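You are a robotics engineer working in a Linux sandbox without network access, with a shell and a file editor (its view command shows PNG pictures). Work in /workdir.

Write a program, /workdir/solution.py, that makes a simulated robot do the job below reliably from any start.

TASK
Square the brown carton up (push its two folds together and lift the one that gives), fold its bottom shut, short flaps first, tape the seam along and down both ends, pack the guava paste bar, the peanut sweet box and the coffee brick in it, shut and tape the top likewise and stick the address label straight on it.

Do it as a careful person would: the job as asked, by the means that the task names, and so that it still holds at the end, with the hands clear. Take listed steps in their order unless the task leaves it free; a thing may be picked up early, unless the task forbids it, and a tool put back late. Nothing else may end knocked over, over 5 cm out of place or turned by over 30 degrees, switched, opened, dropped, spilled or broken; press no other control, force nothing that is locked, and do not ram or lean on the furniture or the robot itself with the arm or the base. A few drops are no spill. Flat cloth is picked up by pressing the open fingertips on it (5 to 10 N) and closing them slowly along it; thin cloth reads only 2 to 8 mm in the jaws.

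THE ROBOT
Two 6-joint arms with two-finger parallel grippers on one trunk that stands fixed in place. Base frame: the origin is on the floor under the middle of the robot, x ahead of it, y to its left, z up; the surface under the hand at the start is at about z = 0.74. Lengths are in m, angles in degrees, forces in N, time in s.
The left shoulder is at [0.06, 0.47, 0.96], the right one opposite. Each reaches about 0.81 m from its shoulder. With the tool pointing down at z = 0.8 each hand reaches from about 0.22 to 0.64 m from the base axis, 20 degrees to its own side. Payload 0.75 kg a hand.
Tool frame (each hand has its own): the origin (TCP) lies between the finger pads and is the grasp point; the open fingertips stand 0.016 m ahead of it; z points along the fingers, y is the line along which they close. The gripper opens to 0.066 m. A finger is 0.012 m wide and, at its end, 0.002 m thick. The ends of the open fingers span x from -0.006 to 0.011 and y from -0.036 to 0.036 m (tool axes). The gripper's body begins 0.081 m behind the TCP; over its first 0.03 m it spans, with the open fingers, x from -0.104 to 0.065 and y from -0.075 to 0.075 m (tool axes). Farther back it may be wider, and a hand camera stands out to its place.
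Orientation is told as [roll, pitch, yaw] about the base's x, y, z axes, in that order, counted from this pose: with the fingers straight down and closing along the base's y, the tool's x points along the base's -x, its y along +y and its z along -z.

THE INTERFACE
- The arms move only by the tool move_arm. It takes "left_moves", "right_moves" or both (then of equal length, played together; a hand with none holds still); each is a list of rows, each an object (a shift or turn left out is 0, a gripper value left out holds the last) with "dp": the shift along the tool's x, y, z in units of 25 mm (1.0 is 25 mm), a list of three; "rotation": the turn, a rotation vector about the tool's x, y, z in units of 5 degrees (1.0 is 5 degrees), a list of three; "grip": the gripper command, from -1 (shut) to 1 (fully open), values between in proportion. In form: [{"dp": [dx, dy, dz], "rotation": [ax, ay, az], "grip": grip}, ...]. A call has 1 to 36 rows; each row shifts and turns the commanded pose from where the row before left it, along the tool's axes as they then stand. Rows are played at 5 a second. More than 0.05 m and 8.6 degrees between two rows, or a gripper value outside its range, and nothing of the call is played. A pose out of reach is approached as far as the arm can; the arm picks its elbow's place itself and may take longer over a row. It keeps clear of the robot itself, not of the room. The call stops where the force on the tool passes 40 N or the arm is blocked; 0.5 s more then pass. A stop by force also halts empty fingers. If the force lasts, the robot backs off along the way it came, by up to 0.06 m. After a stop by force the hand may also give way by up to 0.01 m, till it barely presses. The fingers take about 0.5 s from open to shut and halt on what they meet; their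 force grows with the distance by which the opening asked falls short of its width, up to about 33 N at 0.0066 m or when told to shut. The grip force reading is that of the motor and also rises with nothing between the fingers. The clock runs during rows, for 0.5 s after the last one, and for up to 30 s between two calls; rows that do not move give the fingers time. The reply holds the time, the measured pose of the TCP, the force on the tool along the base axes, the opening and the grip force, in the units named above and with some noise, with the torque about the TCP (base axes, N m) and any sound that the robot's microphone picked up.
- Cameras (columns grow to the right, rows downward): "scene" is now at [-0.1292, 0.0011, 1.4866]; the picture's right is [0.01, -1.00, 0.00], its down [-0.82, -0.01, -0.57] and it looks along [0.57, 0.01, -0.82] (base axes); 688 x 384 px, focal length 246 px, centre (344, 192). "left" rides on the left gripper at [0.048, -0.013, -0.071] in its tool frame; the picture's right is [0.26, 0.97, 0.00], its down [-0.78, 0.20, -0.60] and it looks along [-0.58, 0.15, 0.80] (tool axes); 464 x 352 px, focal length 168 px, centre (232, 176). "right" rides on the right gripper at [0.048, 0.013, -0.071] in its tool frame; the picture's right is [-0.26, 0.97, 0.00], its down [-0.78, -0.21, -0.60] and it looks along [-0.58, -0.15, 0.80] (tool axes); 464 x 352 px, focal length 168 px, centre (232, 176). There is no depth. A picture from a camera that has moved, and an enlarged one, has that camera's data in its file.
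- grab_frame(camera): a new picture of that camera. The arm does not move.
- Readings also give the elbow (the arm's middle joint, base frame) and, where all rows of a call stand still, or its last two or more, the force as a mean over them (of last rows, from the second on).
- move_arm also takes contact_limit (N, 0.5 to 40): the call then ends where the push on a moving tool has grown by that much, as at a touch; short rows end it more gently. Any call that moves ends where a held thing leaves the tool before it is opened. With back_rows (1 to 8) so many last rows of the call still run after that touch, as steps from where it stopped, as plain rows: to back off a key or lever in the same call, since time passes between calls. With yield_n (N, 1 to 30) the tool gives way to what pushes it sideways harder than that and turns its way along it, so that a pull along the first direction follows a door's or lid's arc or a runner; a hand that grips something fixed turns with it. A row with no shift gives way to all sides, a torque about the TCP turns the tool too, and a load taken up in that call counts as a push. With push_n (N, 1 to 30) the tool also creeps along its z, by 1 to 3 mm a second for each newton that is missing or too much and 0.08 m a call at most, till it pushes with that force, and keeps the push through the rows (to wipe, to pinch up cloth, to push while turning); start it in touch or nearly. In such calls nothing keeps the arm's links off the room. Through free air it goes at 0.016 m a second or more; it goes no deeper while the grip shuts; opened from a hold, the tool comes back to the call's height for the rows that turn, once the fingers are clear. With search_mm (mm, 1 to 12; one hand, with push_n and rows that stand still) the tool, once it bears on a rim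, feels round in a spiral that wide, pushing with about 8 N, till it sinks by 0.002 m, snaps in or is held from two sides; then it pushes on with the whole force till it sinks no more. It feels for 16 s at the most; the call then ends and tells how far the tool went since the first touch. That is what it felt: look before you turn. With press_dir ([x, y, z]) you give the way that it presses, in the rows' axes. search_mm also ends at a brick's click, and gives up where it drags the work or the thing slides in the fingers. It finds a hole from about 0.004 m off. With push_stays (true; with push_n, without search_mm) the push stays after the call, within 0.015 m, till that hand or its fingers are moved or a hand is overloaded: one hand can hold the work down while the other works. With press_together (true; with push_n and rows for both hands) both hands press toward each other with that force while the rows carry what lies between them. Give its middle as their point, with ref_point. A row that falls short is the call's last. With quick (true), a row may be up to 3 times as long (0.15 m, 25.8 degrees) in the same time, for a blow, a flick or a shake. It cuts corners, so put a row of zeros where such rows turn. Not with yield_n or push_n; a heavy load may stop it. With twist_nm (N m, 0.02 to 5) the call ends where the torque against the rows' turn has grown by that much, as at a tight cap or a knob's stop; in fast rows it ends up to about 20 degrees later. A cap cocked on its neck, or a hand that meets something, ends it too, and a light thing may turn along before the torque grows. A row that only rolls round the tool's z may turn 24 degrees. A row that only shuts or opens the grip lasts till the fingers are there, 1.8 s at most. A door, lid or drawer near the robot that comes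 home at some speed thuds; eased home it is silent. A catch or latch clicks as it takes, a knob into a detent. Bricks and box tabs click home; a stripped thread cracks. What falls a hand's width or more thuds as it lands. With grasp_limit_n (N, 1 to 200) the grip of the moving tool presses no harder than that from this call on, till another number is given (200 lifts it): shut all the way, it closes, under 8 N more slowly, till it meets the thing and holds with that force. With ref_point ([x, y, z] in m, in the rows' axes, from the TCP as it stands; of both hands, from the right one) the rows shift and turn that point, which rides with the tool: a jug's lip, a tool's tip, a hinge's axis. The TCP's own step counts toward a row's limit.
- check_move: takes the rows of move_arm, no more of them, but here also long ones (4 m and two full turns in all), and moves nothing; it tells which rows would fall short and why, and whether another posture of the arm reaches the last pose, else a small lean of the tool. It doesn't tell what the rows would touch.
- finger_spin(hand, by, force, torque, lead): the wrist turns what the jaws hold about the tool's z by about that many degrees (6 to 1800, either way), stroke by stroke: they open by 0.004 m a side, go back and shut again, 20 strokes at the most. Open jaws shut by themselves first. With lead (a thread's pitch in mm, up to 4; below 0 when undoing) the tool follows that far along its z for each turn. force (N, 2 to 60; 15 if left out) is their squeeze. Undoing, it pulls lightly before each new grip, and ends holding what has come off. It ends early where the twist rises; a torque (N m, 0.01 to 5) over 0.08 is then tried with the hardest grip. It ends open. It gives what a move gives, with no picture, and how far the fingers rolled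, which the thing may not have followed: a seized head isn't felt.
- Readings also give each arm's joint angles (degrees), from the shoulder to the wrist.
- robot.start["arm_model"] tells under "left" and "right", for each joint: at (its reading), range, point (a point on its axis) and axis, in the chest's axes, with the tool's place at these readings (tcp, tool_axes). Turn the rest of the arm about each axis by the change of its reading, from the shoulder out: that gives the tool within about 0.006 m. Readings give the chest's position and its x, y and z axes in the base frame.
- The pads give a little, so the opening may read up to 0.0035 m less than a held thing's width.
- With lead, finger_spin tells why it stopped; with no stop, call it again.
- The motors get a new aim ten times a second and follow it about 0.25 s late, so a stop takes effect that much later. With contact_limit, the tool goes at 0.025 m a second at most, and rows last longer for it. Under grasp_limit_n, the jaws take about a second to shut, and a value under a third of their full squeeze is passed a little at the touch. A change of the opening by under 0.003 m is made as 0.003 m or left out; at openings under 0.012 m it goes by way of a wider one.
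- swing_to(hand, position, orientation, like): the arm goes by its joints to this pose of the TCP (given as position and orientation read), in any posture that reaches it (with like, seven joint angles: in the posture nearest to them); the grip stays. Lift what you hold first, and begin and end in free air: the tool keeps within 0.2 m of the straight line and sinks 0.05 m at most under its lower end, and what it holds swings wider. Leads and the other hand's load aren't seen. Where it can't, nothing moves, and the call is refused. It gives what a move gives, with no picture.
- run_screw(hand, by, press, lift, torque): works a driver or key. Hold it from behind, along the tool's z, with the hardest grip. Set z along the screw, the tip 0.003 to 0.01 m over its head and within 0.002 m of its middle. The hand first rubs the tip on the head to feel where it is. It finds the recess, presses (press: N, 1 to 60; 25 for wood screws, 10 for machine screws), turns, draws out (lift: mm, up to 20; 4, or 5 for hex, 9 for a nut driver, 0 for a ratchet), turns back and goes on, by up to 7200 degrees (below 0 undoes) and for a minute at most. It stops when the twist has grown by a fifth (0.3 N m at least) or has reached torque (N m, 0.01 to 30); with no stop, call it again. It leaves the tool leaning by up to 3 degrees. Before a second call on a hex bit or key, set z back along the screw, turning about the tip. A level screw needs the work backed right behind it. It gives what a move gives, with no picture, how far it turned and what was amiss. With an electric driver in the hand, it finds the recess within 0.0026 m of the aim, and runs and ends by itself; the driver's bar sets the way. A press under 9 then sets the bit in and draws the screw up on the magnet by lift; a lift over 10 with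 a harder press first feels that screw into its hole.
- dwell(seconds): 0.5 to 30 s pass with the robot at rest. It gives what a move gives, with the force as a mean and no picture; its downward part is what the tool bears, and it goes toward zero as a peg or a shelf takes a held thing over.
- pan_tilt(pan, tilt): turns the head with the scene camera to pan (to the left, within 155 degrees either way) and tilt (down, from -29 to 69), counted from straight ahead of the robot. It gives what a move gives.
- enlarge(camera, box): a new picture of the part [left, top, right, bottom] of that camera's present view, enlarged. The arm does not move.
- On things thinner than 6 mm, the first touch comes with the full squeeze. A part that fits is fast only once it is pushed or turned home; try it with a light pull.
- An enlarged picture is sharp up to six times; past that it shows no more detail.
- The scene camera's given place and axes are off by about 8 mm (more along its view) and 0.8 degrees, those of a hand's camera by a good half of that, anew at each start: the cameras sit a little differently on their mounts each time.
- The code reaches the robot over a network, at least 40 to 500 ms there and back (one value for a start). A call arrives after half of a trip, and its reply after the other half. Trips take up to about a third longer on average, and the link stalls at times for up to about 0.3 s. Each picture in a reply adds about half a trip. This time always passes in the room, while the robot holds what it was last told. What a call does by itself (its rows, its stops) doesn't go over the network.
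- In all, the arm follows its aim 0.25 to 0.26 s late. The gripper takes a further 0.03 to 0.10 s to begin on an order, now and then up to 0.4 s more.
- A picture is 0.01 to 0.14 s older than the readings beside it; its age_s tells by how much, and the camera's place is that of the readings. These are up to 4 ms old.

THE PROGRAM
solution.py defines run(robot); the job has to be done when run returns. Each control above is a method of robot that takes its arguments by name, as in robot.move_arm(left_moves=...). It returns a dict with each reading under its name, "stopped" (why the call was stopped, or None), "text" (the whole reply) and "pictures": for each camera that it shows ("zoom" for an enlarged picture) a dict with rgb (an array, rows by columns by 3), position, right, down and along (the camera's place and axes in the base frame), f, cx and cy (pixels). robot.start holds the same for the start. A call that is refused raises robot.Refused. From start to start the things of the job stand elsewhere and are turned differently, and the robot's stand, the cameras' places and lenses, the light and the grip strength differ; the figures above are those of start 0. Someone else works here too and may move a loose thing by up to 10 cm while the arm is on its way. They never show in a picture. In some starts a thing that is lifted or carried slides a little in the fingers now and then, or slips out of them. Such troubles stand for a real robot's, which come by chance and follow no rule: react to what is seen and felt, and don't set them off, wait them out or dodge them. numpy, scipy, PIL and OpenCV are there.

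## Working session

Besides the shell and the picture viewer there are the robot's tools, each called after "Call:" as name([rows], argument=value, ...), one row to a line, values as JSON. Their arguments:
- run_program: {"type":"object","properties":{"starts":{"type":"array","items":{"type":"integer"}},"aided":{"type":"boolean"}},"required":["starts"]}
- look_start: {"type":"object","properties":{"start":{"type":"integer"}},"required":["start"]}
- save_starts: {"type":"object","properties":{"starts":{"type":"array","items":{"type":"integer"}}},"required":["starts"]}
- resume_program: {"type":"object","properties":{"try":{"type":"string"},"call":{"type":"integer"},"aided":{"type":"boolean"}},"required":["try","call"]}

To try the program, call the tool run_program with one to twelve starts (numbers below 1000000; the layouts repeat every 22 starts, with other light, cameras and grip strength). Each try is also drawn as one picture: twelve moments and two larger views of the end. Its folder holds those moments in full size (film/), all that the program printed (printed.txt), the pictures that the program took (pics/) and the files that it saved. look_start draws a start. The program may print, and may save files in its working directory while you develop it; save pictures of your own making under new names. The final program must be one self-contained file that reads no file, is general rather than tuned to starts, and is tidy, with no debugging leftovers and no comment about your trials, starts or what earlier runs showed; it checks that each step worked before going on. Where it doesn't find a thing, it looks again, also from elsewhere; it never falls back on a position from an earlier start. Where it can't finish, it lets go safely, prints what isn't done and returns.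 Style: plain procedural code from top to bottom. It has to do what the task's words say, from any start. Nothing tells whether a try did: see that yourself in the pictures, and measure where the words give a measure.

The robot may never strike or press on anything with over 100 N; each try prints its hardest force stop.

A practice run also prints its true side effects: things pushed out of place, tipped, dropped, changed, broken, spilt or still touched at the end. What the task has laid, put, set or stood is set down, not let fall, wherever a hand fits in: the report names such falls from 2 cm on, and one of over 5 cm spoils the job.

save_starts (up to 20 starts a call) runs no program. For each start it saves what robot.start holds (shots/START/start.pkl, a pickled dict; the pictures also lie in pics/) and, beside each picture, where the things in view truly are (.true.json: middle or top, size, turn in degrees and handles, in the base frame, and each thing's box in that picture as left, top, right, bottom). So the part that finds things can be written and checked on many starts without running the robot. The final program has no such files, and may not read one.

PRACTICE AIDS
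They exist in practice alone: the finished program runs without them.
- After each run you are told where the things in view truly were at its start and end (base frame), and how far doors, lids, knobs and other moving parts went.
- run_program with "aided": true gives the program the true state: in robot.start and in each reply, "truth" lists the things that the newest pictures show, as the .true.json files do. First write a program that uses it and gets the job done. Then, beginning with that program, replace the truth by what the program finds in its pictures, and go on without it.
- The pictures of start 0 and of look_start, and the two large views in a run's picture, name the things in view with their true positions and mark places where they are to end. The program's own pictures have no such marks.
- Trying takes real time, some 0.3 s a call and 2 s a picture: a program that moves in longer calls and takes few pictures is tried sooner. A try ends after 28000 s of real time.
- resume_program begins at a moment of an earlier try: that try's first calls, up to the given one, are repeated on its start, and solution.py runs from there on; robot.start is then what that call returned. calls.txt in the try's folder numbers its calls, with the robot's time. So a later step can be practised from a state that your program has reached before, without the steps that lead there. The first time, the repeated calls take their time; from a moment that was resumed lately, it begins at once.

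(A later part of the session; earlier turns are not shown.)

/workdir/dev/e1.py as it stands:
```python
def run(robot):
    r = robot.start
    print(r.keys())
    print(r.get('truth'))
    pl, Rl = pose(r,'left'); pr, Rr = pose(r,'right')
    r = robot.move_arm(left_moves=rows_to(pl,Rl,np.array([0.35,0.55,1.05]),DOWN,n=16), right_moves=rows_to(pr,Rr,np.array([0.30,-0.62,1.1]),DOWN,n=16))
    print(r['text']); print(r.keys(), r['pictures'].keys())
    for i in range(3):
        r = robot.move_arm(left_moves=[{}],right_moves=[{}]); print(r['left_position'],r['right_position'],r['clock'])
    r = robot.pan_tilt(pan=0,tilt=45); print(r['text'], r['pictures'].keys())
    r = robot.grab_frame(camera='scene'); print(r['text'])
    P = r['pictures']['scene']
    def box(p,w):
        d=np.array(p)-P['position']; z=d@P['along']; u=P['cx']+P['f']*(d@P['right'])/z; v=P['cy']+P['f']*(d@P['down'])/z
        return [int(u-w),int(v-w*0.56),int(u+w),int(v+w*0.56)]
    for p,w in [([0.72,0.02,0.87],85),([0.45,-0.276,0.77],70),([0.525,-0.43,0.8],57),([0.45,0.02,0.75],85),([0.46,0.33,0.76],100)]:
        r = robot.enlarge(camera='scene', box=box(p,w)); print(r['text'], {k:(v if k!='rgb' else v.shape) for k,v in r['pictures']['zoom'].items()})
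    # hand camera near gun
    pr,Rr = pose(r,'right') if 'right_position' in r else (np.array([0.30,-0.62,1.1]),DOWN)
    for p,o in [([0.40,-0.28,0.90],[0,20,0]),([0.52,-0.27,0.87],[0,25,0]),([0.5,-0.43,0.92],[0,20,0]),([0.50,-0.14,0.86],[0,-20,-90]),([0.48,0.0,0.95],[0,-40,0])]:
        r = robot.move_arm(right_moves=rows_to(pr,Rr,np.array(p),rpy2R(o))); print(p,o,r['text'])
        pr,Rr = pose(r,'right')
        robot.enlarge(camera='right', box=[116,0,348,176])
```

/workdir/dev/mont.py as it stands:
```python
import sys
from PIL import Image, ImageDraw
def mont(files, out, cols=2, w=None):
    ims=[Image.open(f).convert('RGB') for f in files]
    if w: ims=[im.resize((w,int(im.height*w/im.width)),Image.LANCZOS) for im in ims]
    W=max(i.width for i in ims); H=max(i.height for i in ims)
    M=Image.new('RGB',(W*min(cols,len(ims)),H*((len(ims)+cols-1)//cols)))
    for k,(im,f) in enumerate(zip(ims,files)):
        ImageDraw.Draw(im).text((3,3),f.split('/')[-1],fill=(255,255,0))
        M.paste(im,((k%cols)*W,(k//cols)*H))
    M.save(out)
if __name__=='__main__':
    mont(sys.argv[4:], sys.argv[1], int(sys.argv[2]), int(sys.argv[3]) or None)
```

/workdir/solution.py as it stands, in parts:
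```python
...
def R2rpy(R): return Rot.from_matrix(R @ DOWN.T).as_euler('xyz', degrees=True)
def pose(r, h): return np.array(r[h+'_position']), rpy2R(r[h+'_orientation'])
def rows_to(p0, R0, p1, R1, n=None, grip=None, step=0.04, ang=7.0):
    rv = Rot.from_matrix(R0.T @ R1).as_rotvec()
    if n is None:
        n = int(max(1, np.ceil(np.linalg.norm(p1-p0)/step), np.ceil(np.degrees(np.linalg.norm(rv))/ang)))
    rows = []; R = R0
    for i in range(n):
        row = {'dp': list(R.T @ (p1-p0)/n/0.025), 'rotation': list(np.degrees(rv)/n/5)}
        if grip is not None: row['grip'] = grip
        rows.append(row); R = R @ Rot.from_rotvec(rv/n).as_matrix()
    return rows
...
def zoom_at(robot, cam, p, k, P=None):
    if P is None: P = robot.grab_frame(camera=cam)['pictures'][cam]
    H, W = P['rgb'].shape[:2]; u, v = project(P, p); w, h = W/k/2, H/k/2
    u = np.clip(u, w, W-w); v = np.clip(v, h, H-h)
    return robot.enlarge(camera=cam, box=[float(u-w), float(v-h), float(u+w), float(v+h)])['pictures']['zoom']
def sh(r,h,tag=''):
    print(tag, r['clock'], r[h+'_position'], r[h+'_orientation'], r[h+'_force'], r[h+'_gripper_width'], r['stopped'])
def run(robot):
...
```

```bash
cd /workdir/dev
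cat > lib1.py <<'EOF'
import numpy as np, cv2, time, json, re
from scipy.spatial.transform import Rotation as Rot
np.set_printoptions(precision=4, suppress=True, linewidth=200)
DOWN = np.diag([-1.0, 1.0, -1.0])
X, Y, Z = np.eye(3)
HANDS = ('left', 'right')
SHOULDER = {'left': np.array([0.06, 0.47, 0.96]), 'right': np.array([0.06, -0.47, 0.96])}
S = {}
def V(*a): return np.array(a, float)
def unit(v): return np.asarray(v, float) / np.linalg.norm(v)
def rot(axis, deg): return Rot.from_rotvec(unit(axis) * np.radians(deg)).as_matrix()
def rpy2R(o): return Rot.from_euler('xyz', o, degrees=True).as_matrix() @ DOWN
def R2rpy(R): return Rot.from_matrix(R @ DOWN.T).as_euler('xyz', degrees=True)
def frame(z, y):
    z = unit(z); y = unit(y - z * (z @ y))
    return np.stack([np.cross(y, z), y, z], 1)
def aim(azimuth, tilt, roll=0.0):
    return rot(Z, azimuth) @ rot(Y, -tilt) @ DOWN @ rot(Z, roll)
def joints(h, p, R):
    w = p - 0.2 * R[:, 2] - SHOULDER[h]
    d = np.linalg.norm(w); a = np.degrees(np.arctan2(w[1], w[0]))
    if d > 0.605: return None
    lift = np.degrees(np.arctan2(np.hypot(w[0], w[1]), w[2]))
    sh = lift - np.degrees(np.arccos((0.306**2 + d*d - 0.09) / (2*0.306*d)))
    fa = lift + np.degrees(np.arccos((0.09 + d*d - 0.306**2) / (2*0.3*d)))
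    M = (rot(Z, a) @ rot(Y, fa)).T @ R
    r1, pit, r2 = Rot.from_matrix(M).as_euler('ZYZ', degrees=True)
    if abs(r1) > 90: r1, pit, r2 = (r1 + 360) % 360 - 180, -pit, (r2 + 360) % 360 - 180
    return V(a, sh - 11.3, fa - sh + 11.3, r1, pit, r2, d)
def take(r):
    if 'left_position' in r: S['r'] = r
    if 'truth' in r:
        for t in r['truth']: S['T'][t['name'].replace('brown carton ', '')] = dict(t, at=S['r']['clock'])
    return r
def now(h): return np.array(S['r'][h + '_position']), rpy2R(S['r'][h + '_orientation'])
def force(h): return np.array(S['r'][h + '_force'])
def width(h): return S['r'][h + '_gripper_width']
def begin(robot):
    S.update(robot=robot, T={}); take(robot.start)
    S['cmd'] = {h: now(h) for h in HANDS}
def between(a, b, t):
    return a[0] + (b[0] - a[0]) * t, a[1] @ Rot.from_rotvec(Rot.from_matrix(a[1].T @ b[1]).as_rotvec() * t).as_matrix()
def steps(a, b, speed, turn):
    return max(np.linalg.norm(b[0] - a[0]) / (speed / 5), np.degrees(Rot.from_matrix(a[1].T @ b[1]).magnitude()) / (turn / 5))
def play(paths, grips={}, **kw):
    n = len(next(iter(paths.values())))
    for i in range(0, n, 36):
        args = {}; before = dict(S['cmd'])
        for h, path in paths.items():
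            rows = []; p, R = S['cmd'][h]
            for q, Q in path[i:i + 36]:
                rows.append({'dp': (R.T @ (q - p) / 0.025).tolist(), 'rotation': (Rot.from_matrix(R.T @ Q).as_rotvec(degrees=True) / 5).tolist()})
                if h in grips: rows[-1]['grip'] = float(grips[h])
                j = joints(h, q, Q)
                if j is None or j[6] > 0.597 or j[1] > 69 or abs(j[5]) > 173 or j[4] > 124: print('  !reach', h, q, j)
                p, R = q, Q
            args[h + '_moves'] = rows; S['cmd'][h] = (p, R)
        r = take(S['robot'].move_arm(**args, **kw))
        if r['stopped']:
            print('  stop:', r['stopped'])
            m = re.search(r'row (\d+)', r['stopped']); k = i + int(m.group(1)) - 1 if m else i
            for h, path in paths.items():
                a, b = (path[k - 1] if k > i else before[h]), path[k]; d = b[0] - a[0]
                if "row's line" in r['stopped'] and d @ d > 1e-10:
                    S['cmd'][h] = (a[0] + d * ((now(h)[0] - a[0]) @ d) / (d @ d), b[1])
                else: S['cmd'][h] = now(h)
            return r['stopped']
def move(left=None, right=None, speed=0.2, turn=40, grips={}, hold=0, **kw):
    ways = {h: (w if isinstance(w, list) else [w]) for h, w in (('left', left), ('right', right)) if w is not None}
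    paths = {h: [] for h in ways}; last = dict(S['cmd'])
    for k in range(max(len(w) for w in ways.values())):
        goal = {h: w[min(k, len(w) - 1)] for h, w in ways.items()}
        n = max(1, int(np.ceil(max(steps(last[h], goal[h], speed, turn) for h in ways) - 1e-6)))
        for h in ways: paths[h] += [between(last[h], goal[h], (i + 1) / n) for i in range(n)]
        last.update(goal)
    for h in ways: paths[h] += [last[h]] * hold
    return play(paths, grips, **kw)
def go(h, way, grip=None, **kw): return move(**{h: way}, grips={} if grip is None else {h: grip}, **kw)
def shift(h, d, **kw): return go(h, (S['cmd'][h][0] + d, S['cmd'][h][1]), **kw)
def grip(h, g, **kw): return play({h: [S['cmd'][h]]}, {h: g}, **kw)
def settle(h, goal, tol=0.002, tries=3):
    for i in range(tries):
        p, R = now(h); e = goal[0] - p
        if np.linalg.norm(e) < tol: break
        q, Q = S['cmd'][h]
        go(h, (q + e, goal[1] @ R.T @ Q))
def project(P, p):
    d = np.asarray(p, float) - P['position']; z = d @ P['along']
    return np.stack([P['cx'] + P['f']*(d @ P['right'])/z, P['cy'] + P['f']*(d @ P['down'])/z], -1)
def zoom_at(cam, p, k, P=None):
    if P is None: P = take(S['robot'].grab_frame(camera=cam))['pictures'][cam]
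    H, W = P['rgb'].shape[:2]; u, v = project(P, p); w, h = W/k/2, H/k/2
    u = np.clip(u, w, W-w); v = np.clip(v, h, H-h)
    return take(S['robot'].enlarge(camera=cam, box=[float(u-w), float(v-h), float(u+w), float(v+h)]))['pictures']['zoom']
def snap(name, p=(0.42, 0.03, 0.85), k=3, cam='scene'):
    if cam == 'scene' and 'P' not in S: S['P'] = take(S['robot'].grab_frame(camera=cam))['pictures'][cam]
    P = take(S['robot'].grab_frame(camera=cam))['pictures'][cam] if k == 1 else zoom_at(cam, p, k, S['P'] if cam == 'scene' else None)
    S['n'] = S.get('n', 0) + 1
    cv2.imwrite('s%02d_%s.png' % (S['n'], name), P['rgb'][..., ::-1])
    json.dump({k: np.asarray(v).tolist() for k, v in P.items() if k != 'rgb'} | {'truth': S['T'], 'r': {k: v for k, v in S['r'].items() if k.startswith(('left', 'right', 'clock'))}}, open('s%02d_%s.json' % (S['n'], name), 'w'))
    return P
def sh(tag, *hs):
    print(tag, S['r']['clock'], *['| %s %s %s F%s w%.4f' % (h[0], S['r'][h+'_position'], S['r'][h+'_orientation'], S['r'][h+'_force'], width(h)) for h in hs or HANDS])
def angles(tag=''):
    print('   ', tag, {''.join(w[0] for w in k.split()): t['now'] for k, t in S['T'].items() if 'now' in t and t['at'] == S['r']['clock']}, 'in', S['T']['inside']['top'], S['T']['inside']['yaw'])
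EOF
cat > e4.py <<'EOF'
def run(robot):
    begin(robot)
    print(joints('left',*now('left')), joints('right',*now('right')))
    take(robot.pan_tilt(pan=0,tilt=48))
    T=S['T']; a=np.radians(T['inside']['yaw']+90); u=V(np.cos(a),np.sin(a),0); v=np.cross(Z,u)
    c=V(*T['inside']['top'][:2],0.74)+0.045*u
    RL=frame(-Z-0.3*v+0.2*u, v); RR=frame(-Z+0.35*v+0.2*u, v)
    tip=lambda p,R:(p-0.0155*R[:,2],R)
    move(left=[tip(c+0.14*v+0.15*Z,RL),tip(c+0.135*v+0.03*Z,RL)], right=[tip(c-0.305*v+0.15*Z,RR),tip(c-0.305*v+0.03*Z,RR)], grips={'left':-1,'right':-1})
    sh('above')
    for h in HANDS: shift(h,-0.05*Z,contact_limit=4,speed=0.03); sh('table',h)
    snap('down')
    shift('left',-0.016*v,speed=0.03); sh('l in'); angles()
    for i in range(6):
        shift('right',0.005*v,speed=0.03); sh('r in'); angles()
    snap('pushed')
    p0,R0=S['cmd']['right']
    for th in [5,10,20,30,45,60,75,90]:
        t=np.radians(th)
        go('right',(p0+0.17*(v*(1-np.cos(t))+Z*np.sin(t))-Z*min(0.015,th*0.0005),R0),speed=0.05); sh('arc%d'%th); angles()
        if th in (20,60,90): snap('arc')
    p1=S['cmd']['right'][0]
    for d in [0.0,0.03,0.06,0.09,0.12]:
        go('right',(p1+d*v-Z*(0.17-np.sqrt(0.17**2-d*d)),R0),speed=0.05); sh('over'); angles('pushed')
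        go('right',(p1-0.09*v-0.02*Z,R0),speed=0.08); angles('free')
        take(robot.dwell(seconds=3)); angles('later')
    snap('end')
EOF
cat lib1.py e4.py > ../solution.py
```

```text
(no output)
```

Call:
run_program(starts=[0], aided=true)

```text
start 0: the program ran to its end; ended at 77 s after 41 calls; force stops 0; side effects: none; picture: runs/005_start0/film.png
truly, at the start (base frame, m): guava paste bar middle [0.307, 0.355, 0.759], turned 1.0 degrees; brown carton inside top [0.405, 0.11, 0.828], turned -90.0 degrees; peanut sweet box middle [0.461, 0.325, 0.759], turned -27.0 degrees; coffee brick middle [0.645, 0.319, 0.761], turned 19.0 degrees; address label middle [0.525, -0.43, 0.815], turned -90.0 degrees; brown carton back bottom flap middle [0.356, -0.06, 0.752], turned to 0.0 degrees (shut 90.0, open 0.0); brown carton front bottom flap middle [0.356, 0.11, 0.742], turned to 0.0 degrees (shut 90.0, open 0.0); brown carton left wall middle [0.45, 0.145, 0.749], turned to 2.0 degrees (shut 90.0, open 0.0); brown carton left bottom flap middle [0.36, 0.145, 0.749], turned to 0.0 degrees (shut 90.0, open 0.0); brown carton back wall middle [0.45, -0.06, 0.752], turned to 178.0 degrees (shut 90.0, open 0.0); brown carton left top flap middle [0.54, 0.145, 0.749], turned to 0.0 degrees (shut 90.0, open 0.0); brown carton front top flap middle [0.544, 0.11, 0.742], turned to 0.0 degrees (shut 90.0, open 0.0); brown carton back top flap middle [0.544, -0.06, 0.752], turned to 0.0 degrees (shut 90.0, open 0.0); red tape gun middle [0.449, -0.276, 0.769], turned 2.0 degrees
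truly, at the end (base frame, m): guava paste bar middle [0.307, 0.355, 0.759], turned 1.0 degrees; brown carton inside top [0.405, 0.11, 0.828], turned -90.0 degrees; peanut sweet box middle [0.461, 0.325, 0.759], turned -27.0 degrees; coffee brick middle [0.645, 0.319, 0.761], turned 19.0 degrees; address label middle [0.525, -0.43, 0.815], turned -90.0 degrees; brown carton left wall middle [0.45, 0.145, 0.749], turned to 2.0 degrees (shut 90.0, open 0.0); brown carton left top flap middle [0.54, 0.145, 0.749], turned to 0.0 degrees (shut 90.0, open 0.0); brown carton left bottom flap middle [0.36, 0.145, 0.749], turned to 0.0 degrees (shut 90.0, open 0.0); brown carton front top flap middle [0.544, 0.11, 0.742], turned to 0.0 degrees (shut 90.0, open 0.0); brown carton front bottom flap middle [0.356, 0.11, 0.742], turned to 0.0 degrees (shut 90.0, open 0.0); brown carton back wall middle [0.45, -0.06, 0.752], turned to 178.0 degrees (shut 90.0, open 0.0); brown carton right bottom flap middle [0.36, -0.095, 0.745], turned to -0.0 degrees (shut 90.0, open 0.0); brown carton back bottom flap middle [0.356, -0.06, 0.752], turned to 0.0 degrees (shut 90.0, open 0.0); brown carton back top flap middle [0.544, -0.06, 0.752], turned to 0.0 degrees (shut 90.0, open 0.0); red tape gun middle [0.448, -0.277, 0.769], turned 2.0 degrees; label feeder middle [0.551, -0.43, 0.777], turned -90.0 degrees
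truly, parts that move: brown carton back bottom flap turns from 90 (shut) to 0 (open) degrees: 0 at the start, 0 to 0 on the way, 0 at the end; brown carton front bottom flap turns from 90 (shut) to 0 (open) degrees: 0 at the start, 0 to 0 on the way, 0 at the end; brown carton left wall turns from 90 (shut) to 0 (open) degrees: 2 at the start, 2 to 2 on the way, 2 at the end; brown carton left bottom flap turns from 90 (shut) to 0 (open) degrees: 0 at the start, 0 to 0 on the way, 0 at the end; brown carton back wall turns from 90 (shut) to 0 (open) degrees: 178 at the start, 178 to 178 on the way, 178 at the end; brown carton left top flap turns from 90 (shut) to 0 (open) degrees: 0 at the start, 0 to 0 on the way, 0 at the end; brown carton front top flap turns from 90 (shut) to 0 (open) degrees: 0 at the start, 0 to 0 on the way, 0 at the end; brown carton back top flap turns from 90 (shut) to 0 (open) degrees: 0 at the start, 0 to 0 on the way, 0 at the end
 0.4] F[-0.8, 0.3, 0.3] w0.0000 | r [0.4505, 0.0617, 0.9223] [19.5, -11.8, -0.2] F[-8.7, -11.8, -2.0] w0.0000
    pushed {'bbf': 0.0, 'fbf': 0.0, 'lw': 2.0, 'lbf': 0.0, 'bw': 178.0, 'ltf': 0.0, 'ftf': 0.0, 'btf': 0.0, 'rbf': -0.0} in [0.405, 0.11, 0.828] -90.0
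    free {'bbf': 0.0, 'fbf': 0.0, 'lw': 2.0, 'lbf': 0.0, 'bw': 178.0, 'ltf': 0.0, 'ftf': 0.0, 'btf': 0.0, 'rbf': -0.0} in [0.405, 0.11, 0.828] -90.0
    later {'bbf': 0.0, 'fbf': 0.0, 'lw': 2.0, 'lbf': 0.0, 'bw': 178.0, 'ltf': 0.0, 'ftf': 0.0, 'btf': 0.0, 'rbf': -0.0} in [0.405, 0.11, 0.828] -90.0
  !reach right [0.4471 0.071  0.9002] [53.6768 62.2515 20.2633  2.5337 75.6745 51.63    0.6041]
  !reach right [0.4471 0.0805 0.8999] None
  !reach right [0.4471 0.09   0.8996] None
over 57.6 | l [0.4514, 0.2337, 0.7564] [-16.6, -11.7, 0.4] F[-1.1, 1.3, -0.1] w0.0000 | r [0.448, 0.0737, 0.9073] [19.6, -11.9, -0.2] F[-2.5, -3.1, 1.0] w0.0000
    pushed {'bbf': 0.0, 'fbf': 0.0, 'lw': 2.0, 'lbf': 0.0, 'bw': 178.0, 'ltf': 0.0, 'ftf': 0.0, 'btf': 0.0, 'rbf': -0.0} in [0.405, 0.11, 0.828] -90.0
  !reach right [0.4471 0.075  0.9001] None
    free {'bbf': 0.0, 'fbf': 0.0, 'lw': 2.0, 'lbf': 0.0, 'bw': 178.0, 'ltf': 0.0, 'ftf': 0.0, 'btf': 0.0, 'rbf': -0.0} in [0.405, 0.11, 0.828] -90.0
    later {'bbf': 0.0, 'fbf': 0.0, 'lw': 2.0, 'lbf': 0.0, 'bw': 178.0, 'ltf': 0.0, 'ftf': 0.0, 'btf': 0.0, 'rbf': -0.0} in [0.405, 0.11, 0.828] -90.0
  !reach right [0.4471 0.0722 0.8825] [53.7467 61.5804 24.9876  2.5595 71.6222 51.5149  0.6017]
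  !reach right [0.4471 0.0818 0.8812] None
  !reach right [0.4471 0.0913 0.8799] None
  !reach right [0.4471 0.1009 0.8785] None
  !reach right [0.4471 0.1104 0.8772] None
  !reach right [0.4471 0.12   0.8758] None
over 69.1 | l [0.4513, 0.2337, 0.7561] [-16.6, -11.7, 0.3] F[-0.9, 0.4, 0.1] w0.0000 | r [0.4485, 0.0789, 0.8886] [19.6, -11.9, -0.2] F[-1.1, -3.9, 1.4] w0.0000
    pushed {'bbf': 0.0, 'fbf': 0.0, 'lw': 2.0, 'lbf': 0.0, 'bw': 178.0, 'ltf': 0.0, 'ftf': 0.0, 'btf': 0.0, 'rbf': -0.0} in [0.405, 0.11, 0.828] -90.0
  !reach right [0.4471 0.105  0.8779] None
  !reach right [0.4471 0.09   0.88  ] None
  !reach right [0.4471 0.075  0.8822] [53.9023 63.5718 21.1128  2.4729 73.497  51.764   0.6038]
    free {'bbf': 0.0, 'fbf': 0.0, 'lw': 2.0, 'lbf': 0.0, 'bw': 178.0, 'ltf': 0.0, 'ftf': 0.0, 'btf': 0.0, 'rbf': -0.0} in [0.405, 0.11, 0.828] -90.0
    later {'bbf': 0.0, 'fbf': 0.0, 'lw': 2.0, 'lbf': 0.0, 'bw': 178.0, 'ltf': 0.0, 'ftf': 0.0, 'btf': 0.0, 'rbf': -0.0} in [0.405, 0.11, 0.828] -90.0
```

```bash
cd /workdir/runs/005*; ls; cat printed.txt | cut -c1-230; python3 /workdir/dev/mont.py /tmp/m.png 3 600 s*.png
```

```text
calls.txt
film
film.png
pics
printed.txt
s01_down.json
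s01_down.png
s02_pushed.json
s02_pushed.png
s03_arc.json
s03_arc.png
s04_arc.json
s04_arc.png
s05_arc.json
s05_arc.png
s06_end.json
s06_end.png
solution.py
[-27.1878   7.7124  81.3387  -0.0081  91.8433 -27.0852   0.4963] [ 63.5033  36.6418  37.4587  -0.0491 106.8833  63.2863   0.5903]
above 4.2 | l [0.4512, 0.2497, 0.7915] [-16.4, -11.6, -0.2] F[1.2, -1.1, 2.9] w0.0000 | r [0.4484, -0.195, 0.7902] [19.6, -11.2, 0.0] F[1.1, 0.1, 2.7] w0.0000
  stop: stopped in row 8 (left hand): the force on the tool changed by as much as was asked; the commanded pose now lies on the row's line, as far along as the tool got
table 6.7 | l [0.4507, 0.2493, 0.7555] [-16.7, -11.5, 0.5] F[1.9, 0.0, 0.6] w0.0000
  stop: stopped in row 6 (right hand): the force on the tool changed by as much as was asked; the commanded pose now lies on the row's line, as far along as the tool got
table 8.6 | r [0.4464, -0.1913, 0.7704] [19.8, -11.6, 0.4] F[3.1, 3.0, -3.5] w0.0000
l in 10.3 | l [0.4506, 0.2358, 0.7574] [-16.7, -11.8, 0.6] F[-5.7, 3.4, 2.9] w0.0000 | r [0.4461, -0.1915, 0.7705] [19.9, -11.6, 0.5] F[5.2, 5.3, -3.4] w0.0000
     {'bbf': 0.0, 'fbf': 0.0, 'lw': 2.0, 'lbf': 0.0, 'bw': 178.0, 'ltf': 0.0, 'ftf': 0.0, 'btf': 0.0, 'rbf': -0.0} in [0.405, 0.11, 0.828] -90.0
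r in 11.2 | l [0.4508, 0.2357, 0.7574] [-16.7, -11.8, 0.5] F[-4.8, 3.3, 1.9] w0.0000 | r [0.4458, -0.1915, 0.7703] [19.8, -11.4, -0.1] F[-1.0, -0.1, -2.6] w0.0000
     {'bbf': 0.0, 'fbf': 0.0, 'lw': 2.0, 'lbf': 0.0, 'bw': 178.0, 'ltf': 0.0, 'ftf': 0.0, 'btf': 0.0, 'rbf': -0.0} in [0.405, 0.11, 0.828] -90.0
r in 12.2 | l [0.451, 0.2356, 0.7575] [-16.7, -11.8, 0.5] F[-5.9, 2.7, 2.3] w0.0000 | r [0.448, -0.1875, 0.7734] [19.8, -11.5, -0.6] F[-2.8, -2.3, -0.6] w0.0000
     {'bbf': 0.0, 'fbf': 0.0, 'lw': 2.0, 'lbf': 0.0, 'bw': 178.0, 'ltf': 0.0, 'ftf': 0.0, 'btf': 0.0, 'rbf': -0.0} in [0.405, 0.11, 0.828] -90.0
r in 13.1 | l [0.4511, 0.2355, 0.7575] [-16.7, -11.8, 0.5] F[-5.6, 2.9, 1.6] w0.0000 | r [0.4486, -0.181, 0.7762] [19.9, -11.9, -0.4] F[-5.3, -3.1, 2.0] w0.0000
     {'bbf': 0.0, 'fbf': 0.0, 'lw': 2.0, 'lbf': 0.0, 'bw': 178.0, 'ltf': 0.0, 'ftf': 0.0, 'btf': 0.0, 'rbf': -0.0} in [0.405, 0.11, 0.828] -90.0
r in 13.9 | l [0.4511, 0.2352, 0.7575] [-16.7, -11.8, 0.5] F[-4.8, 2.7, 2.9] w0.0000 | r [0.4484, -0.1759, 0.7775] [20.0, -11.9, -0.5] F[-5.5, -4.5, 1.2] w0.0000
     {'bbf': 0.0, 'fbf': 0.0, 'lw': 2.0, 'lbf': 0.0, 'bw': 178.0, 'ltf': 0.0, 'ftf': 0.0, 'btf': 0.0, 'rbf': -0.0} in [0.405, 0.11, 0.828] -90.0
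r in 14.7 | l [0.4511, 0.2352, 0.7575] [-16.7, -11.8, 0.5] F[-3.9, 2.2, 2.0] w0.0000 | r [0.4489, -0.172, 0.7779] [20.0, -12.0, -0.5] F[-6.6, -3.8, 1.5] w0.0000
     {'bbf': 0.0, 'fbf': 0.0, 'lw': 2.0, 'lbf': 0.0, 'bw': 178.0, 'ltf': 0.0, 'ftf': 0.0, 'btf': 0.0, 'rbf': -0.0} in [0.405, 0.11, 0.828] -90.0
r in 15.6 | l [0.4512, 0.2351, 0.7575] [-16.7, -11.8, 0.5] F[-4.2, 2.7, 3.0] w0.0000 | r [0.4481, -0.1664, 0.778] [20.0, -11.9, -0.5] F[-6.2, -4.4, 2.2] w0.0000
     {'bbf': 0.0, 'fbf': 0.0, 'lw': 2.0, 'lbf': 0.0, 'bw': 178.0, 'ltf': 0.0, 'ftf': 0.0, 'btf': 0.0, 'rbf': -0.0} in [0.405, 0.11, 0.828] -90.0
arc5 16.9 | l [0.4513, 0.235, 0.7575] [-16.7, -11.8, 0.5] F[-3.8, 2.4, 3.3] w0.0000 | r [0.4455, -0.1682, 0.7773] [19.1, -10.7, -0.3] F[-0.3, -1.8, -4.9] w0.0000
     {'bbf': 0.0, 'fbf': 0.0, 'lw': 2.0, 'lbf': 0.0, 'bw': 178.0, 'ltf': 0.0, 'ftf': 0.0, 'btf': 0.0, 'rbf': -0.0} in [0.405, 0.11, 0.828] -90.0
arc10 17.9 | l [0.4513, 0.2349, 0.7575] [-16.7, -11.8, 0.5] F[-3.9, 2.6, 1.3] w0.0000 | r [0.4441, -0.1667, 0.7874] [19.0, -10.6, -0.3] F[0.8, 0.1, -5.3] w0.0000
     {'bbf': 0.0, 'fbf': 0.0, 'lw': 2.0, 'lbf': 0.0, 'bw': 178.0, 'ltf': 0.0, 'ftf': 0.0, 'btf': 0.0, 'rbf': -0.0} in [0.405, 0.11, 0.828] -90.0
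arc20 19.2 | l [0.4514, 0.2348, 0.7575] [-16.7, -11.8, 0.5] F[-3.0, 1.8, 3.0] w0.0000 | r [0.4453, -0.1597, 0.8103] [19.0, -10.6, -0.3] F[1.4, 0.0, -5.0] w0.0000
     {'bbf': 0.0, 'fbf': 0.0, 'lw': 2.0, 'lbf': 0.0, 'bw': 178.0, 'ltf': 0.0, 'ftf': 0.0, 'btf': 0.0, 'rbf': -0.0} in [0.405, 0.11, 0.828] -90.0
arc30 20.6 | l [0.4514, 0.2347, 0.7574] [-16.7, -11.8, 0.5] F[-2.5, 0.8, 2.5] w0.0000 | r [0.4453, -0.1469, 0.8327] [18.9, -10.6, -0.2] F[0.8, 0.8, -5.4] w0.0000
     {'bbf': 0.0, 'fbf': 0.0, 'lw': 2.0, 'lbf': 0.0, 'bw': 178.0, 'ltf': 0.0, 'ftf': 0.0, 'btf': 0.0, 'rbf': -0.0} in [0.405, 0.11, 0.828] -90.0
arc45 22.3 | l [0.4514, 0.2347, 0.7574] [-16.7, -11.8, 0.5] F[-2.3, 1.7, 1.7] w0.0000 | r [0.4459, -0.12, 0.867] [18.8, -10.5, -0.2] F[1.2, 0.3, -5.8] w0.0000
     {'bbf': 0.0, 'fbf': 0.0, 'lw': 2.0, 'lbf': 0.0, 'bw': 178.0, 'ltf': 0.0, 'ftf': 0.0, 'btf': 0.0, 'rbf': -0.0} in [0.405, 0.11, 0.828] -90.0
arc60 24.0 | l [0.4516, 0.2346, 0.7574] [-16.7, -11.8, 0.5] F[-2.8, 2.0, 1.5] w0.0000 | r [0.4475, -0.0844, 0.9098] [19.8, -11.9, -0.3] F[-6.8, -5.8, -1.2] w0.0000
     {'bbf': 0.0, 'fbf': 0.0, 'lw': 2.0, 'lbf': 0.0, 'bw': 178.0, 'ltf': 0.0, 'ftf': 0.0, 'btf': 0.0, 'rbf': -0.0} in [0.405, 0.11, 0.828] -90.0
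arc75 25.9 | l [0.4516, 0.2345, 0.7573] [-16.7, -11.8, 0.4] F[-1.8, 1.4, 1.7] w0.0000 | r [0.4483, -0.0429, 0.9266] [19.7, -11.8, -0.3] F[-6.1, -7.4, -1.6] w0.0000
     {'bbf': 0.0, 'fbf': 0.0, 'lw': 2.0, 'lbf': 0.0, 'bw': 178.0, 'ltf': 0.0, 'ftf': 0.0, 'btf': 0.0, 'rbf': -0.0} in [0.405, 0.11, 0.828] -90.0
arc90 27.5 | l [0.4516, 0.2345, 0.7573] [-16.7, -11.8, 0.4] F[-2.0, 0.0, 1.5] w0.0000 | r [0.4473, 0.0008, 0.9319] [19.7, -11.8, -0.3] F[-7.5, -8.8, -1.7] w0.0000
     {'bbf': 0.0, 'fbf': 0.0, 'lw': 2.0, 'lbf': 0.0, 'bw': 178.0, 'ltf': 0.0, 'ftf': 0.0, 'btf': 0.0, 'rbf': -0.0} in [0.405, 0.11, 0.828] -90.0
over 28.5 | l [0.4516, 0.2344, 0.7572] [-16.7, -11.8, 0.4] F[-2.0, 0.3, 2.2] w0.0000 | r [0.4477, 0.0012, 0.9321] [19.7, -11.8, -0.3] F[-8.2, -8.9, -1.6] w0.0000
    pushed {'bbf': 0.0, 'fbf': 0.0, 'lw': 2.0, 'lbf': 0.0, 'bw': 178.0, 'ltf': 0.0, 'ftf': 0.0, 'btf': 0.0, 'rbf': -0.0} in [0.405, 0.11, 0.828] -90.0
    free {'bbf': 0.0, 'fbf': 0.0, 'lw': 2.0, 'lbf': 0.0, 'bw': 178.0, 'ltf': 0.0, 'ftf': 0.0, 'btf': 0.0, 'rbf': -0.0} in [0.405, 0.11, 0.828] -90.0
    later {'bbf': 0.0, 'fbf': 0.0, 'lw': 2.0, 'lbf': 0.0, 'bw': 178.0, 'ltf': 0.0, 'ftf': 0.0, 'btf': 0.0, 'rbf': -0.0} in [0.405, 0.11, 0.828] -90.0
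over 37.3 | l [0.4514, 0.2342, 0.7569] [-16.7, -11.7, 0.5] F[-1.5, 1.3, 0.2] w0.0000 | r [0.4489, 0.0319, 0.9306] [19.6, -11.8, -0.2] F[-7.8, -11.8, -2.2] w0.0000
    pushed {'bbf': 0.0, 'fbf': 0.0, 'lw': 2.0, 'lbf': 0.0, 'bw': 178.0, 'ltf': 0.0, 'ftf': 0.0, 'btf': 0.0, 'rbf': -0.0} in [0.405, 0.11, 0.828] -90.0
    free {'bbf': 0.0, 'fbf': 0.0, 'lw': 2.0, 'lbf': 0.0, 'bw': 178.0, 'ltf': 0.0, 'ftf': 0.0, 'btf': 0.0, 'rbf': -0.0} in [0.405, 0.11, 0.828] -90.0
    later {'bbf': 0.0, 'fbf': 0.0, 'lw': 2.0, 'lbf': 0.0, 'bw': 178.0, 'ltf': 0.0, 'ftf': 0.0, 'btf': 0.0, 'rbf': -0.0} in [0.405, 0.11, 0.828] -90.0
  !reach right [0.4471 0.06   0.9145] [53.0323 56.331  29.176   2.8218 72.7155 50.8194  0.5986]
over 47.1 | l [0.4516, 0.2338, 0.7567] [-16.7, -11.7, 0.4] F[-0.8, 0.3, 0.3] w0.0000 | r [0.4505, 0.0617, 0.9223] [19.5, -11.8, -0.2] F[-8.7, -11.8, -2.0] w0.0000
    pushed {'bbf': 0.0, 'fbf': 0.0, 'lw': 2.0, 'lbf': 0.0, 'bw': 178.0, 'ltf': 0.0, 'ftf': 0.0, 'btf': 0.0, 'rbf': -0.0} in [0.405, 0.11, 0.828] -90.0
    free {'bbf': 0.0, 'fbf': 0.0, 'lw': 2.0, 'lbf': 0.0, 'bw': 178.0, 'ltf': 0.0, 'ftf': 0.0, 'btf': 0.0, 'rbf': -0.0} in [0.405, 0.11, 0.828] -90.0
    later {'bbf': 0.0, 'fbf': 0.0, 'lw': 2.0, 'lbf': 0.0, 'bw': 178.0, 'ltf': 0.0, 'ftf': 0.0, 'btf': 0.0, 'rbf': -0.0} in [0.405, 0.11, 0.828] -90.0
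  !reach right [0.4471 0.071  0.9002] [53.6768 62.2515 20.2633  2.5337 75.6745 51.63    0.6041]
  !reach right [0.4471 0.0805 0.8999] None
  !reach right [0.4471 0.09   0.8996] None
over 57.6 | l [0.4514, 0.2337, 0.7564] [-16.6, -11.7, 0.4] F[-1.1, 1.3, -0.1] w0.0000 | r [0.448, 0.0737, 0.9073] [19.6, -11.9, -0.2] F[-2.5, -3.1, 1.0] w0.0000
    pushed {'bbf': 0.0, 'fbf': 0.0, 'lw': 2.0, 'lbf': 0.0, 'bw': 178.0, 'ltf': 0.0, 'ftf': 0.0, 'btf': 0.0, 'rbf': -0.0} in [0.405, 0.11, 0.828] -90.0
  !reach right [0.4471 0.075  0.9001] None
    free {'bbf': 0.0, 'fbf': 0.0, 'lw': 2.0, 'lbf': 0.0, 'bw': 178.0, 'ltf': 0.0, 'ftf': 0.0, 'btf': 0.0, 'rbf': -0.0} in [0.405, 0.11, 0.828] -90.0
    later {'bbf': 0.0, 'fbf': 0.0, 'lw': 2.0, 'lbf': 0.0, 'bw': 178.0, 'ltf': 0.0, 'ftf': 0.0, 'btf': 0.0, 'rbf': -0.0} in [0.405, 0.11, 0.828] -90.0
  !reach right [0.4471 0.0722 0.8825] [53.7467 61.5804 24.9876  2.5595 71.6222 51.5149  0.6017]
  !reach right [0.4471 0.0818 0.8812] None
  !reach right [0.4471 0.0913 0.8799] None
  !reach right [0.4471 0.1009 0.8785] None
  !reach right [0.4471 0.1104 0.8772] None
  !reach right [0.4471 0.12   0.8758] None
over 69.1 | l [0.4513, 0.2337, 0.7561] [-16.6, -11.7, 0.3] F[-0.9, 0.4, 0.1] w0.0000 | r [0.4485, 0.0789, 0.8886] [19.6, -11.9, -0.2] F[-1.1, -3.9, 1.4] w0.0000
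    pushed {'bbf': 0.0, 'fbf': 0.0, 'lw': 2.0, 'lbf': 0.0, 'bw': 178.0, 'ltf': 0.0, 'ftf': 0.0, 'btf': 0.0, 'rbf': -0.0} in [0.405, 0.11, 0.828] -90.0
  !reach right [0.4471 0.105  0.8779] None
  !reach right [0.4471 0.09   0.88  ] None
  !reach right [0.4471 0.075  0.8822] [53.9023 63.5718 21.1128  2.4729 73.497  51.764   0.6038]
    free {'bbf': 0.0, 'fbf': 0.0, 'lw': 2.0, 'lbf': 0.0, 'bw': 178.0, 'ltf': 0.0, 'ftf': 0.0, 'btf': 0.0, 'rbf': -0.0} in [0.405, 0.11, 0.828] -90.0
    later {'bbf': 0.0, 'fbf': 0.0, 'lw': 2.0, 'lbf': 0.0, 'bw': 178.0, 'ltf': 0.0, 'ftf': 0.0, 'btf': 0.0, 'rbf': -0.0} in [0.405, 0.11, 0.828] -90.0
```

View /tmp/m.png

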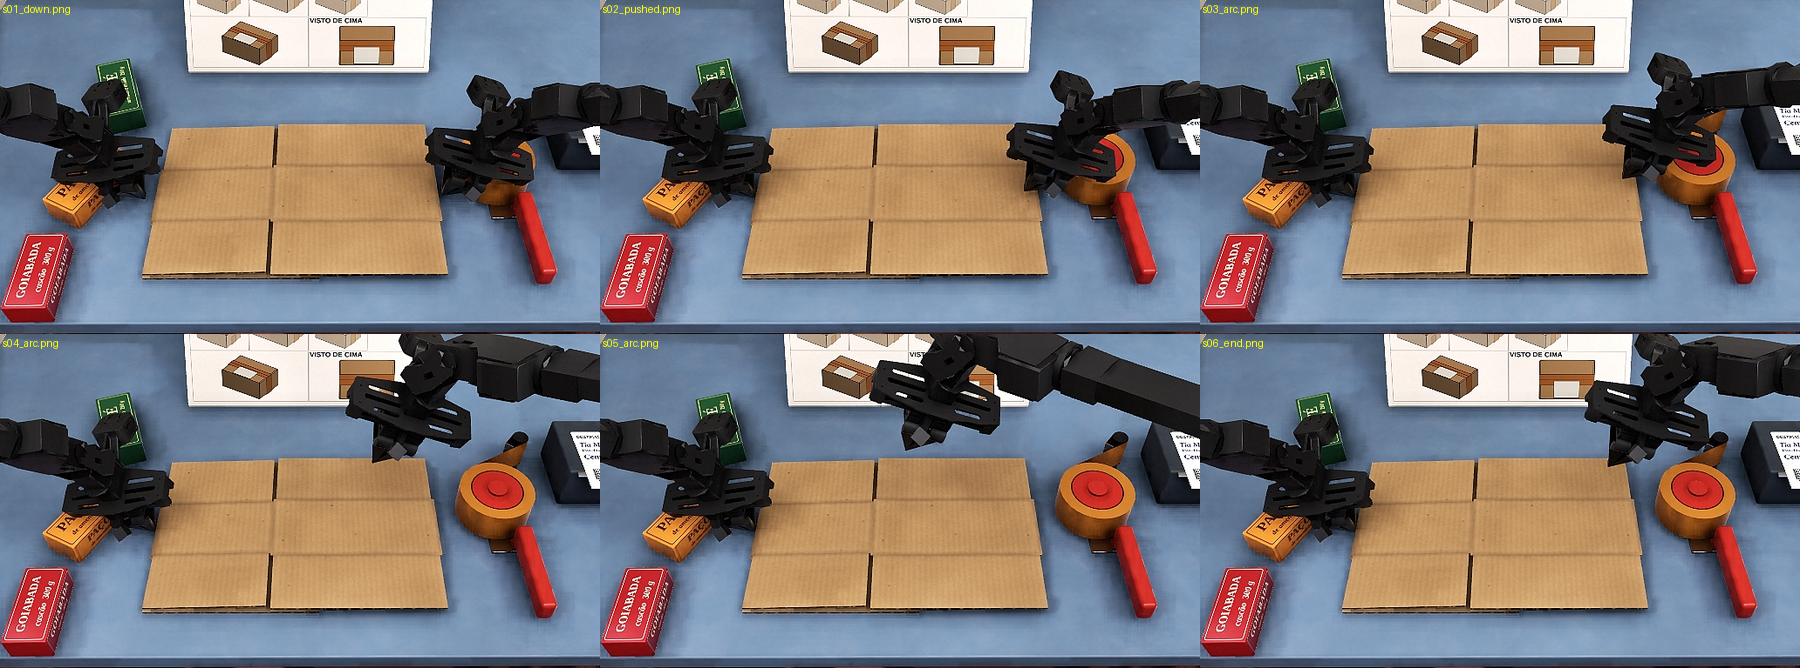

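```bash
cd /workdir/dev && python3 - <<'EOF'
s=open('lib1.py').read()
s=s[:s.index('def sh(tag')]+'''def sh(tag, *hs, a=False):
    t = ' '.join('|%s %s F%s' % (h[0], ' '.join('%.4f' % x for x in S['r'][h+'_position']), ','.join('%.0f' % x for x in S['r'][h+'_force'])) + (' w%.4f' % width(h) if 0.001 < width(h) < 0.064 else '') for h in hs)
    print('%s %.0f %s %s' % (tag, S['r']['clock'], t, angles() if a else ''))
def angles():
    T = S['T']
    return ' '.join('%s=%.0f' % (''.join(w[0] for w in k.split()), t['now']) for k, t in sorted(T.items(), key=lambda kv: kv[0].split()[::-1]) if 'now' in t and t['at'] == S['r']['clock'] and abs(t['now']) > 0.9) + ' in%s %s' % (T['inside']['top'], T['inside']['yaw'])
'''
s=s.replace("print('  stop:', r['stopped'])","print('  stop:', re.sub(r'stopped in |the force on the tool |; the commanded.*| by as much as was asked', '', r['stopped']))")
s=s.replace("""if j is None or j[6] > 0.597 or j[1] > 69 or abs(j[5]) > 173 or j[4] > 124: print('  !reach', h, q, j)""","""if (j is None or j[6] > 0.599 or j[1] > 69 or abs(j[5]) > 173 or j[4] > 124) and not warned: print('  !reach', h, q, j); warned = True""")
s=s.replace("args = {}; before = dict(S['cmd'])","args = {}; before = dict(S['cmd']); warned = False")
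open('lib1.py','w').write(s)
EOF
cat > e4.py <<'EOF'
def run(robot):
    begin(robot)
    take(robot.pan_tilt(pan=0,tilt=48))
    T=S['T']; a=np.radians(T['inside']['yaw']+90); u=V(np.cos(a),np.sin(a),0); v=np.cross(Z,u)
    c=V(*T['inside']['top'][:2],0.74)+0.045*u
    RL=frame(-Z-0.1*v+0.2*u, v); RR=frame(-Z+0.1*v+0.3*u, v)
    tip=lambda p,R:(p-0.0155*R[:,2],R)
    move(left=[tip(c+0.135*v+0.15*Z,RL),tip(c+0.135*v+0.03*Z,RL)], right=[tip(c-0.302*v-0.01*u+0.15*Z,RR),tip(c-0.302*v-0.01*u+0.03*Z,RR)], grips={'left':-1,'right':-1})
    for h in HANDS: shift(h,-0.05*Z,contact_limit=4,speed=0.03); sh('table',h)
    shift('left',-0.012*v,speed=0.03); sh('l in','left')
    for i in range(5):
        shift('right',0.005*v,speed=0.03); sh('r in',*HANDS,a=True)
    snap('pushed')
    p0,R0=S['cmd']['right']; p0=p0+0.0155*R0[:,2]
    Rt=lambda th: frame(rot(u,6+th*0.5)@-Z+0.3*u, v)
    for th in [5,10,20,30,45,60,75,90]:
        t=np.radians(th)
        go('right',tip(p0+0.17*(v*(1-np.cos(t))+Z*np.sin(t))-Z*min(0.015,th*0.0005),Rt(th)),speed=0.05); sh('arc%d'%th,*HANDS,a=True)
        if th in (20,60,90): snap('arc')
    p1,R1=S['cmd']['right']
    for d in [0.0,0.03,0.06,0.09,0.12]:
        go('right',(p1+d*v-Z*(0.17-np.sqrt(0.17**2-d*d)),R1),speed=0.05); sh('over','right',a=True)
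        go('right',(p1-0.09*v-0.02*Z,R1),speed=0.08); sh('free',a=True)
        take(robot.dwell(seconds=3)); sh('later',a=True)
    snap('end')
EOF
cat lib1.py e4.py > ../solution.py
cat > last.sh <<'EOF'
#!/bin/bash
# last.sh [head-lines] [cols] [width]: print + montage of newest run
d=$(ls -d /workdir/runs/*/ | sort | tail -1); cd $d; echo $d; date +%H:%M
[ "${1:-0}" != 0 ] && head -n $1 printed.txt | cut -c1-200
ls s[0-9]*.png >/dev/null 2>&1 && python3 /workdir/dev/mont.py /tmp/m.png ${2:-3} ${3:-520} s[0-9]*.png
exit 0
EOF
chmod +x last.sh
```

```text
(no output)
```

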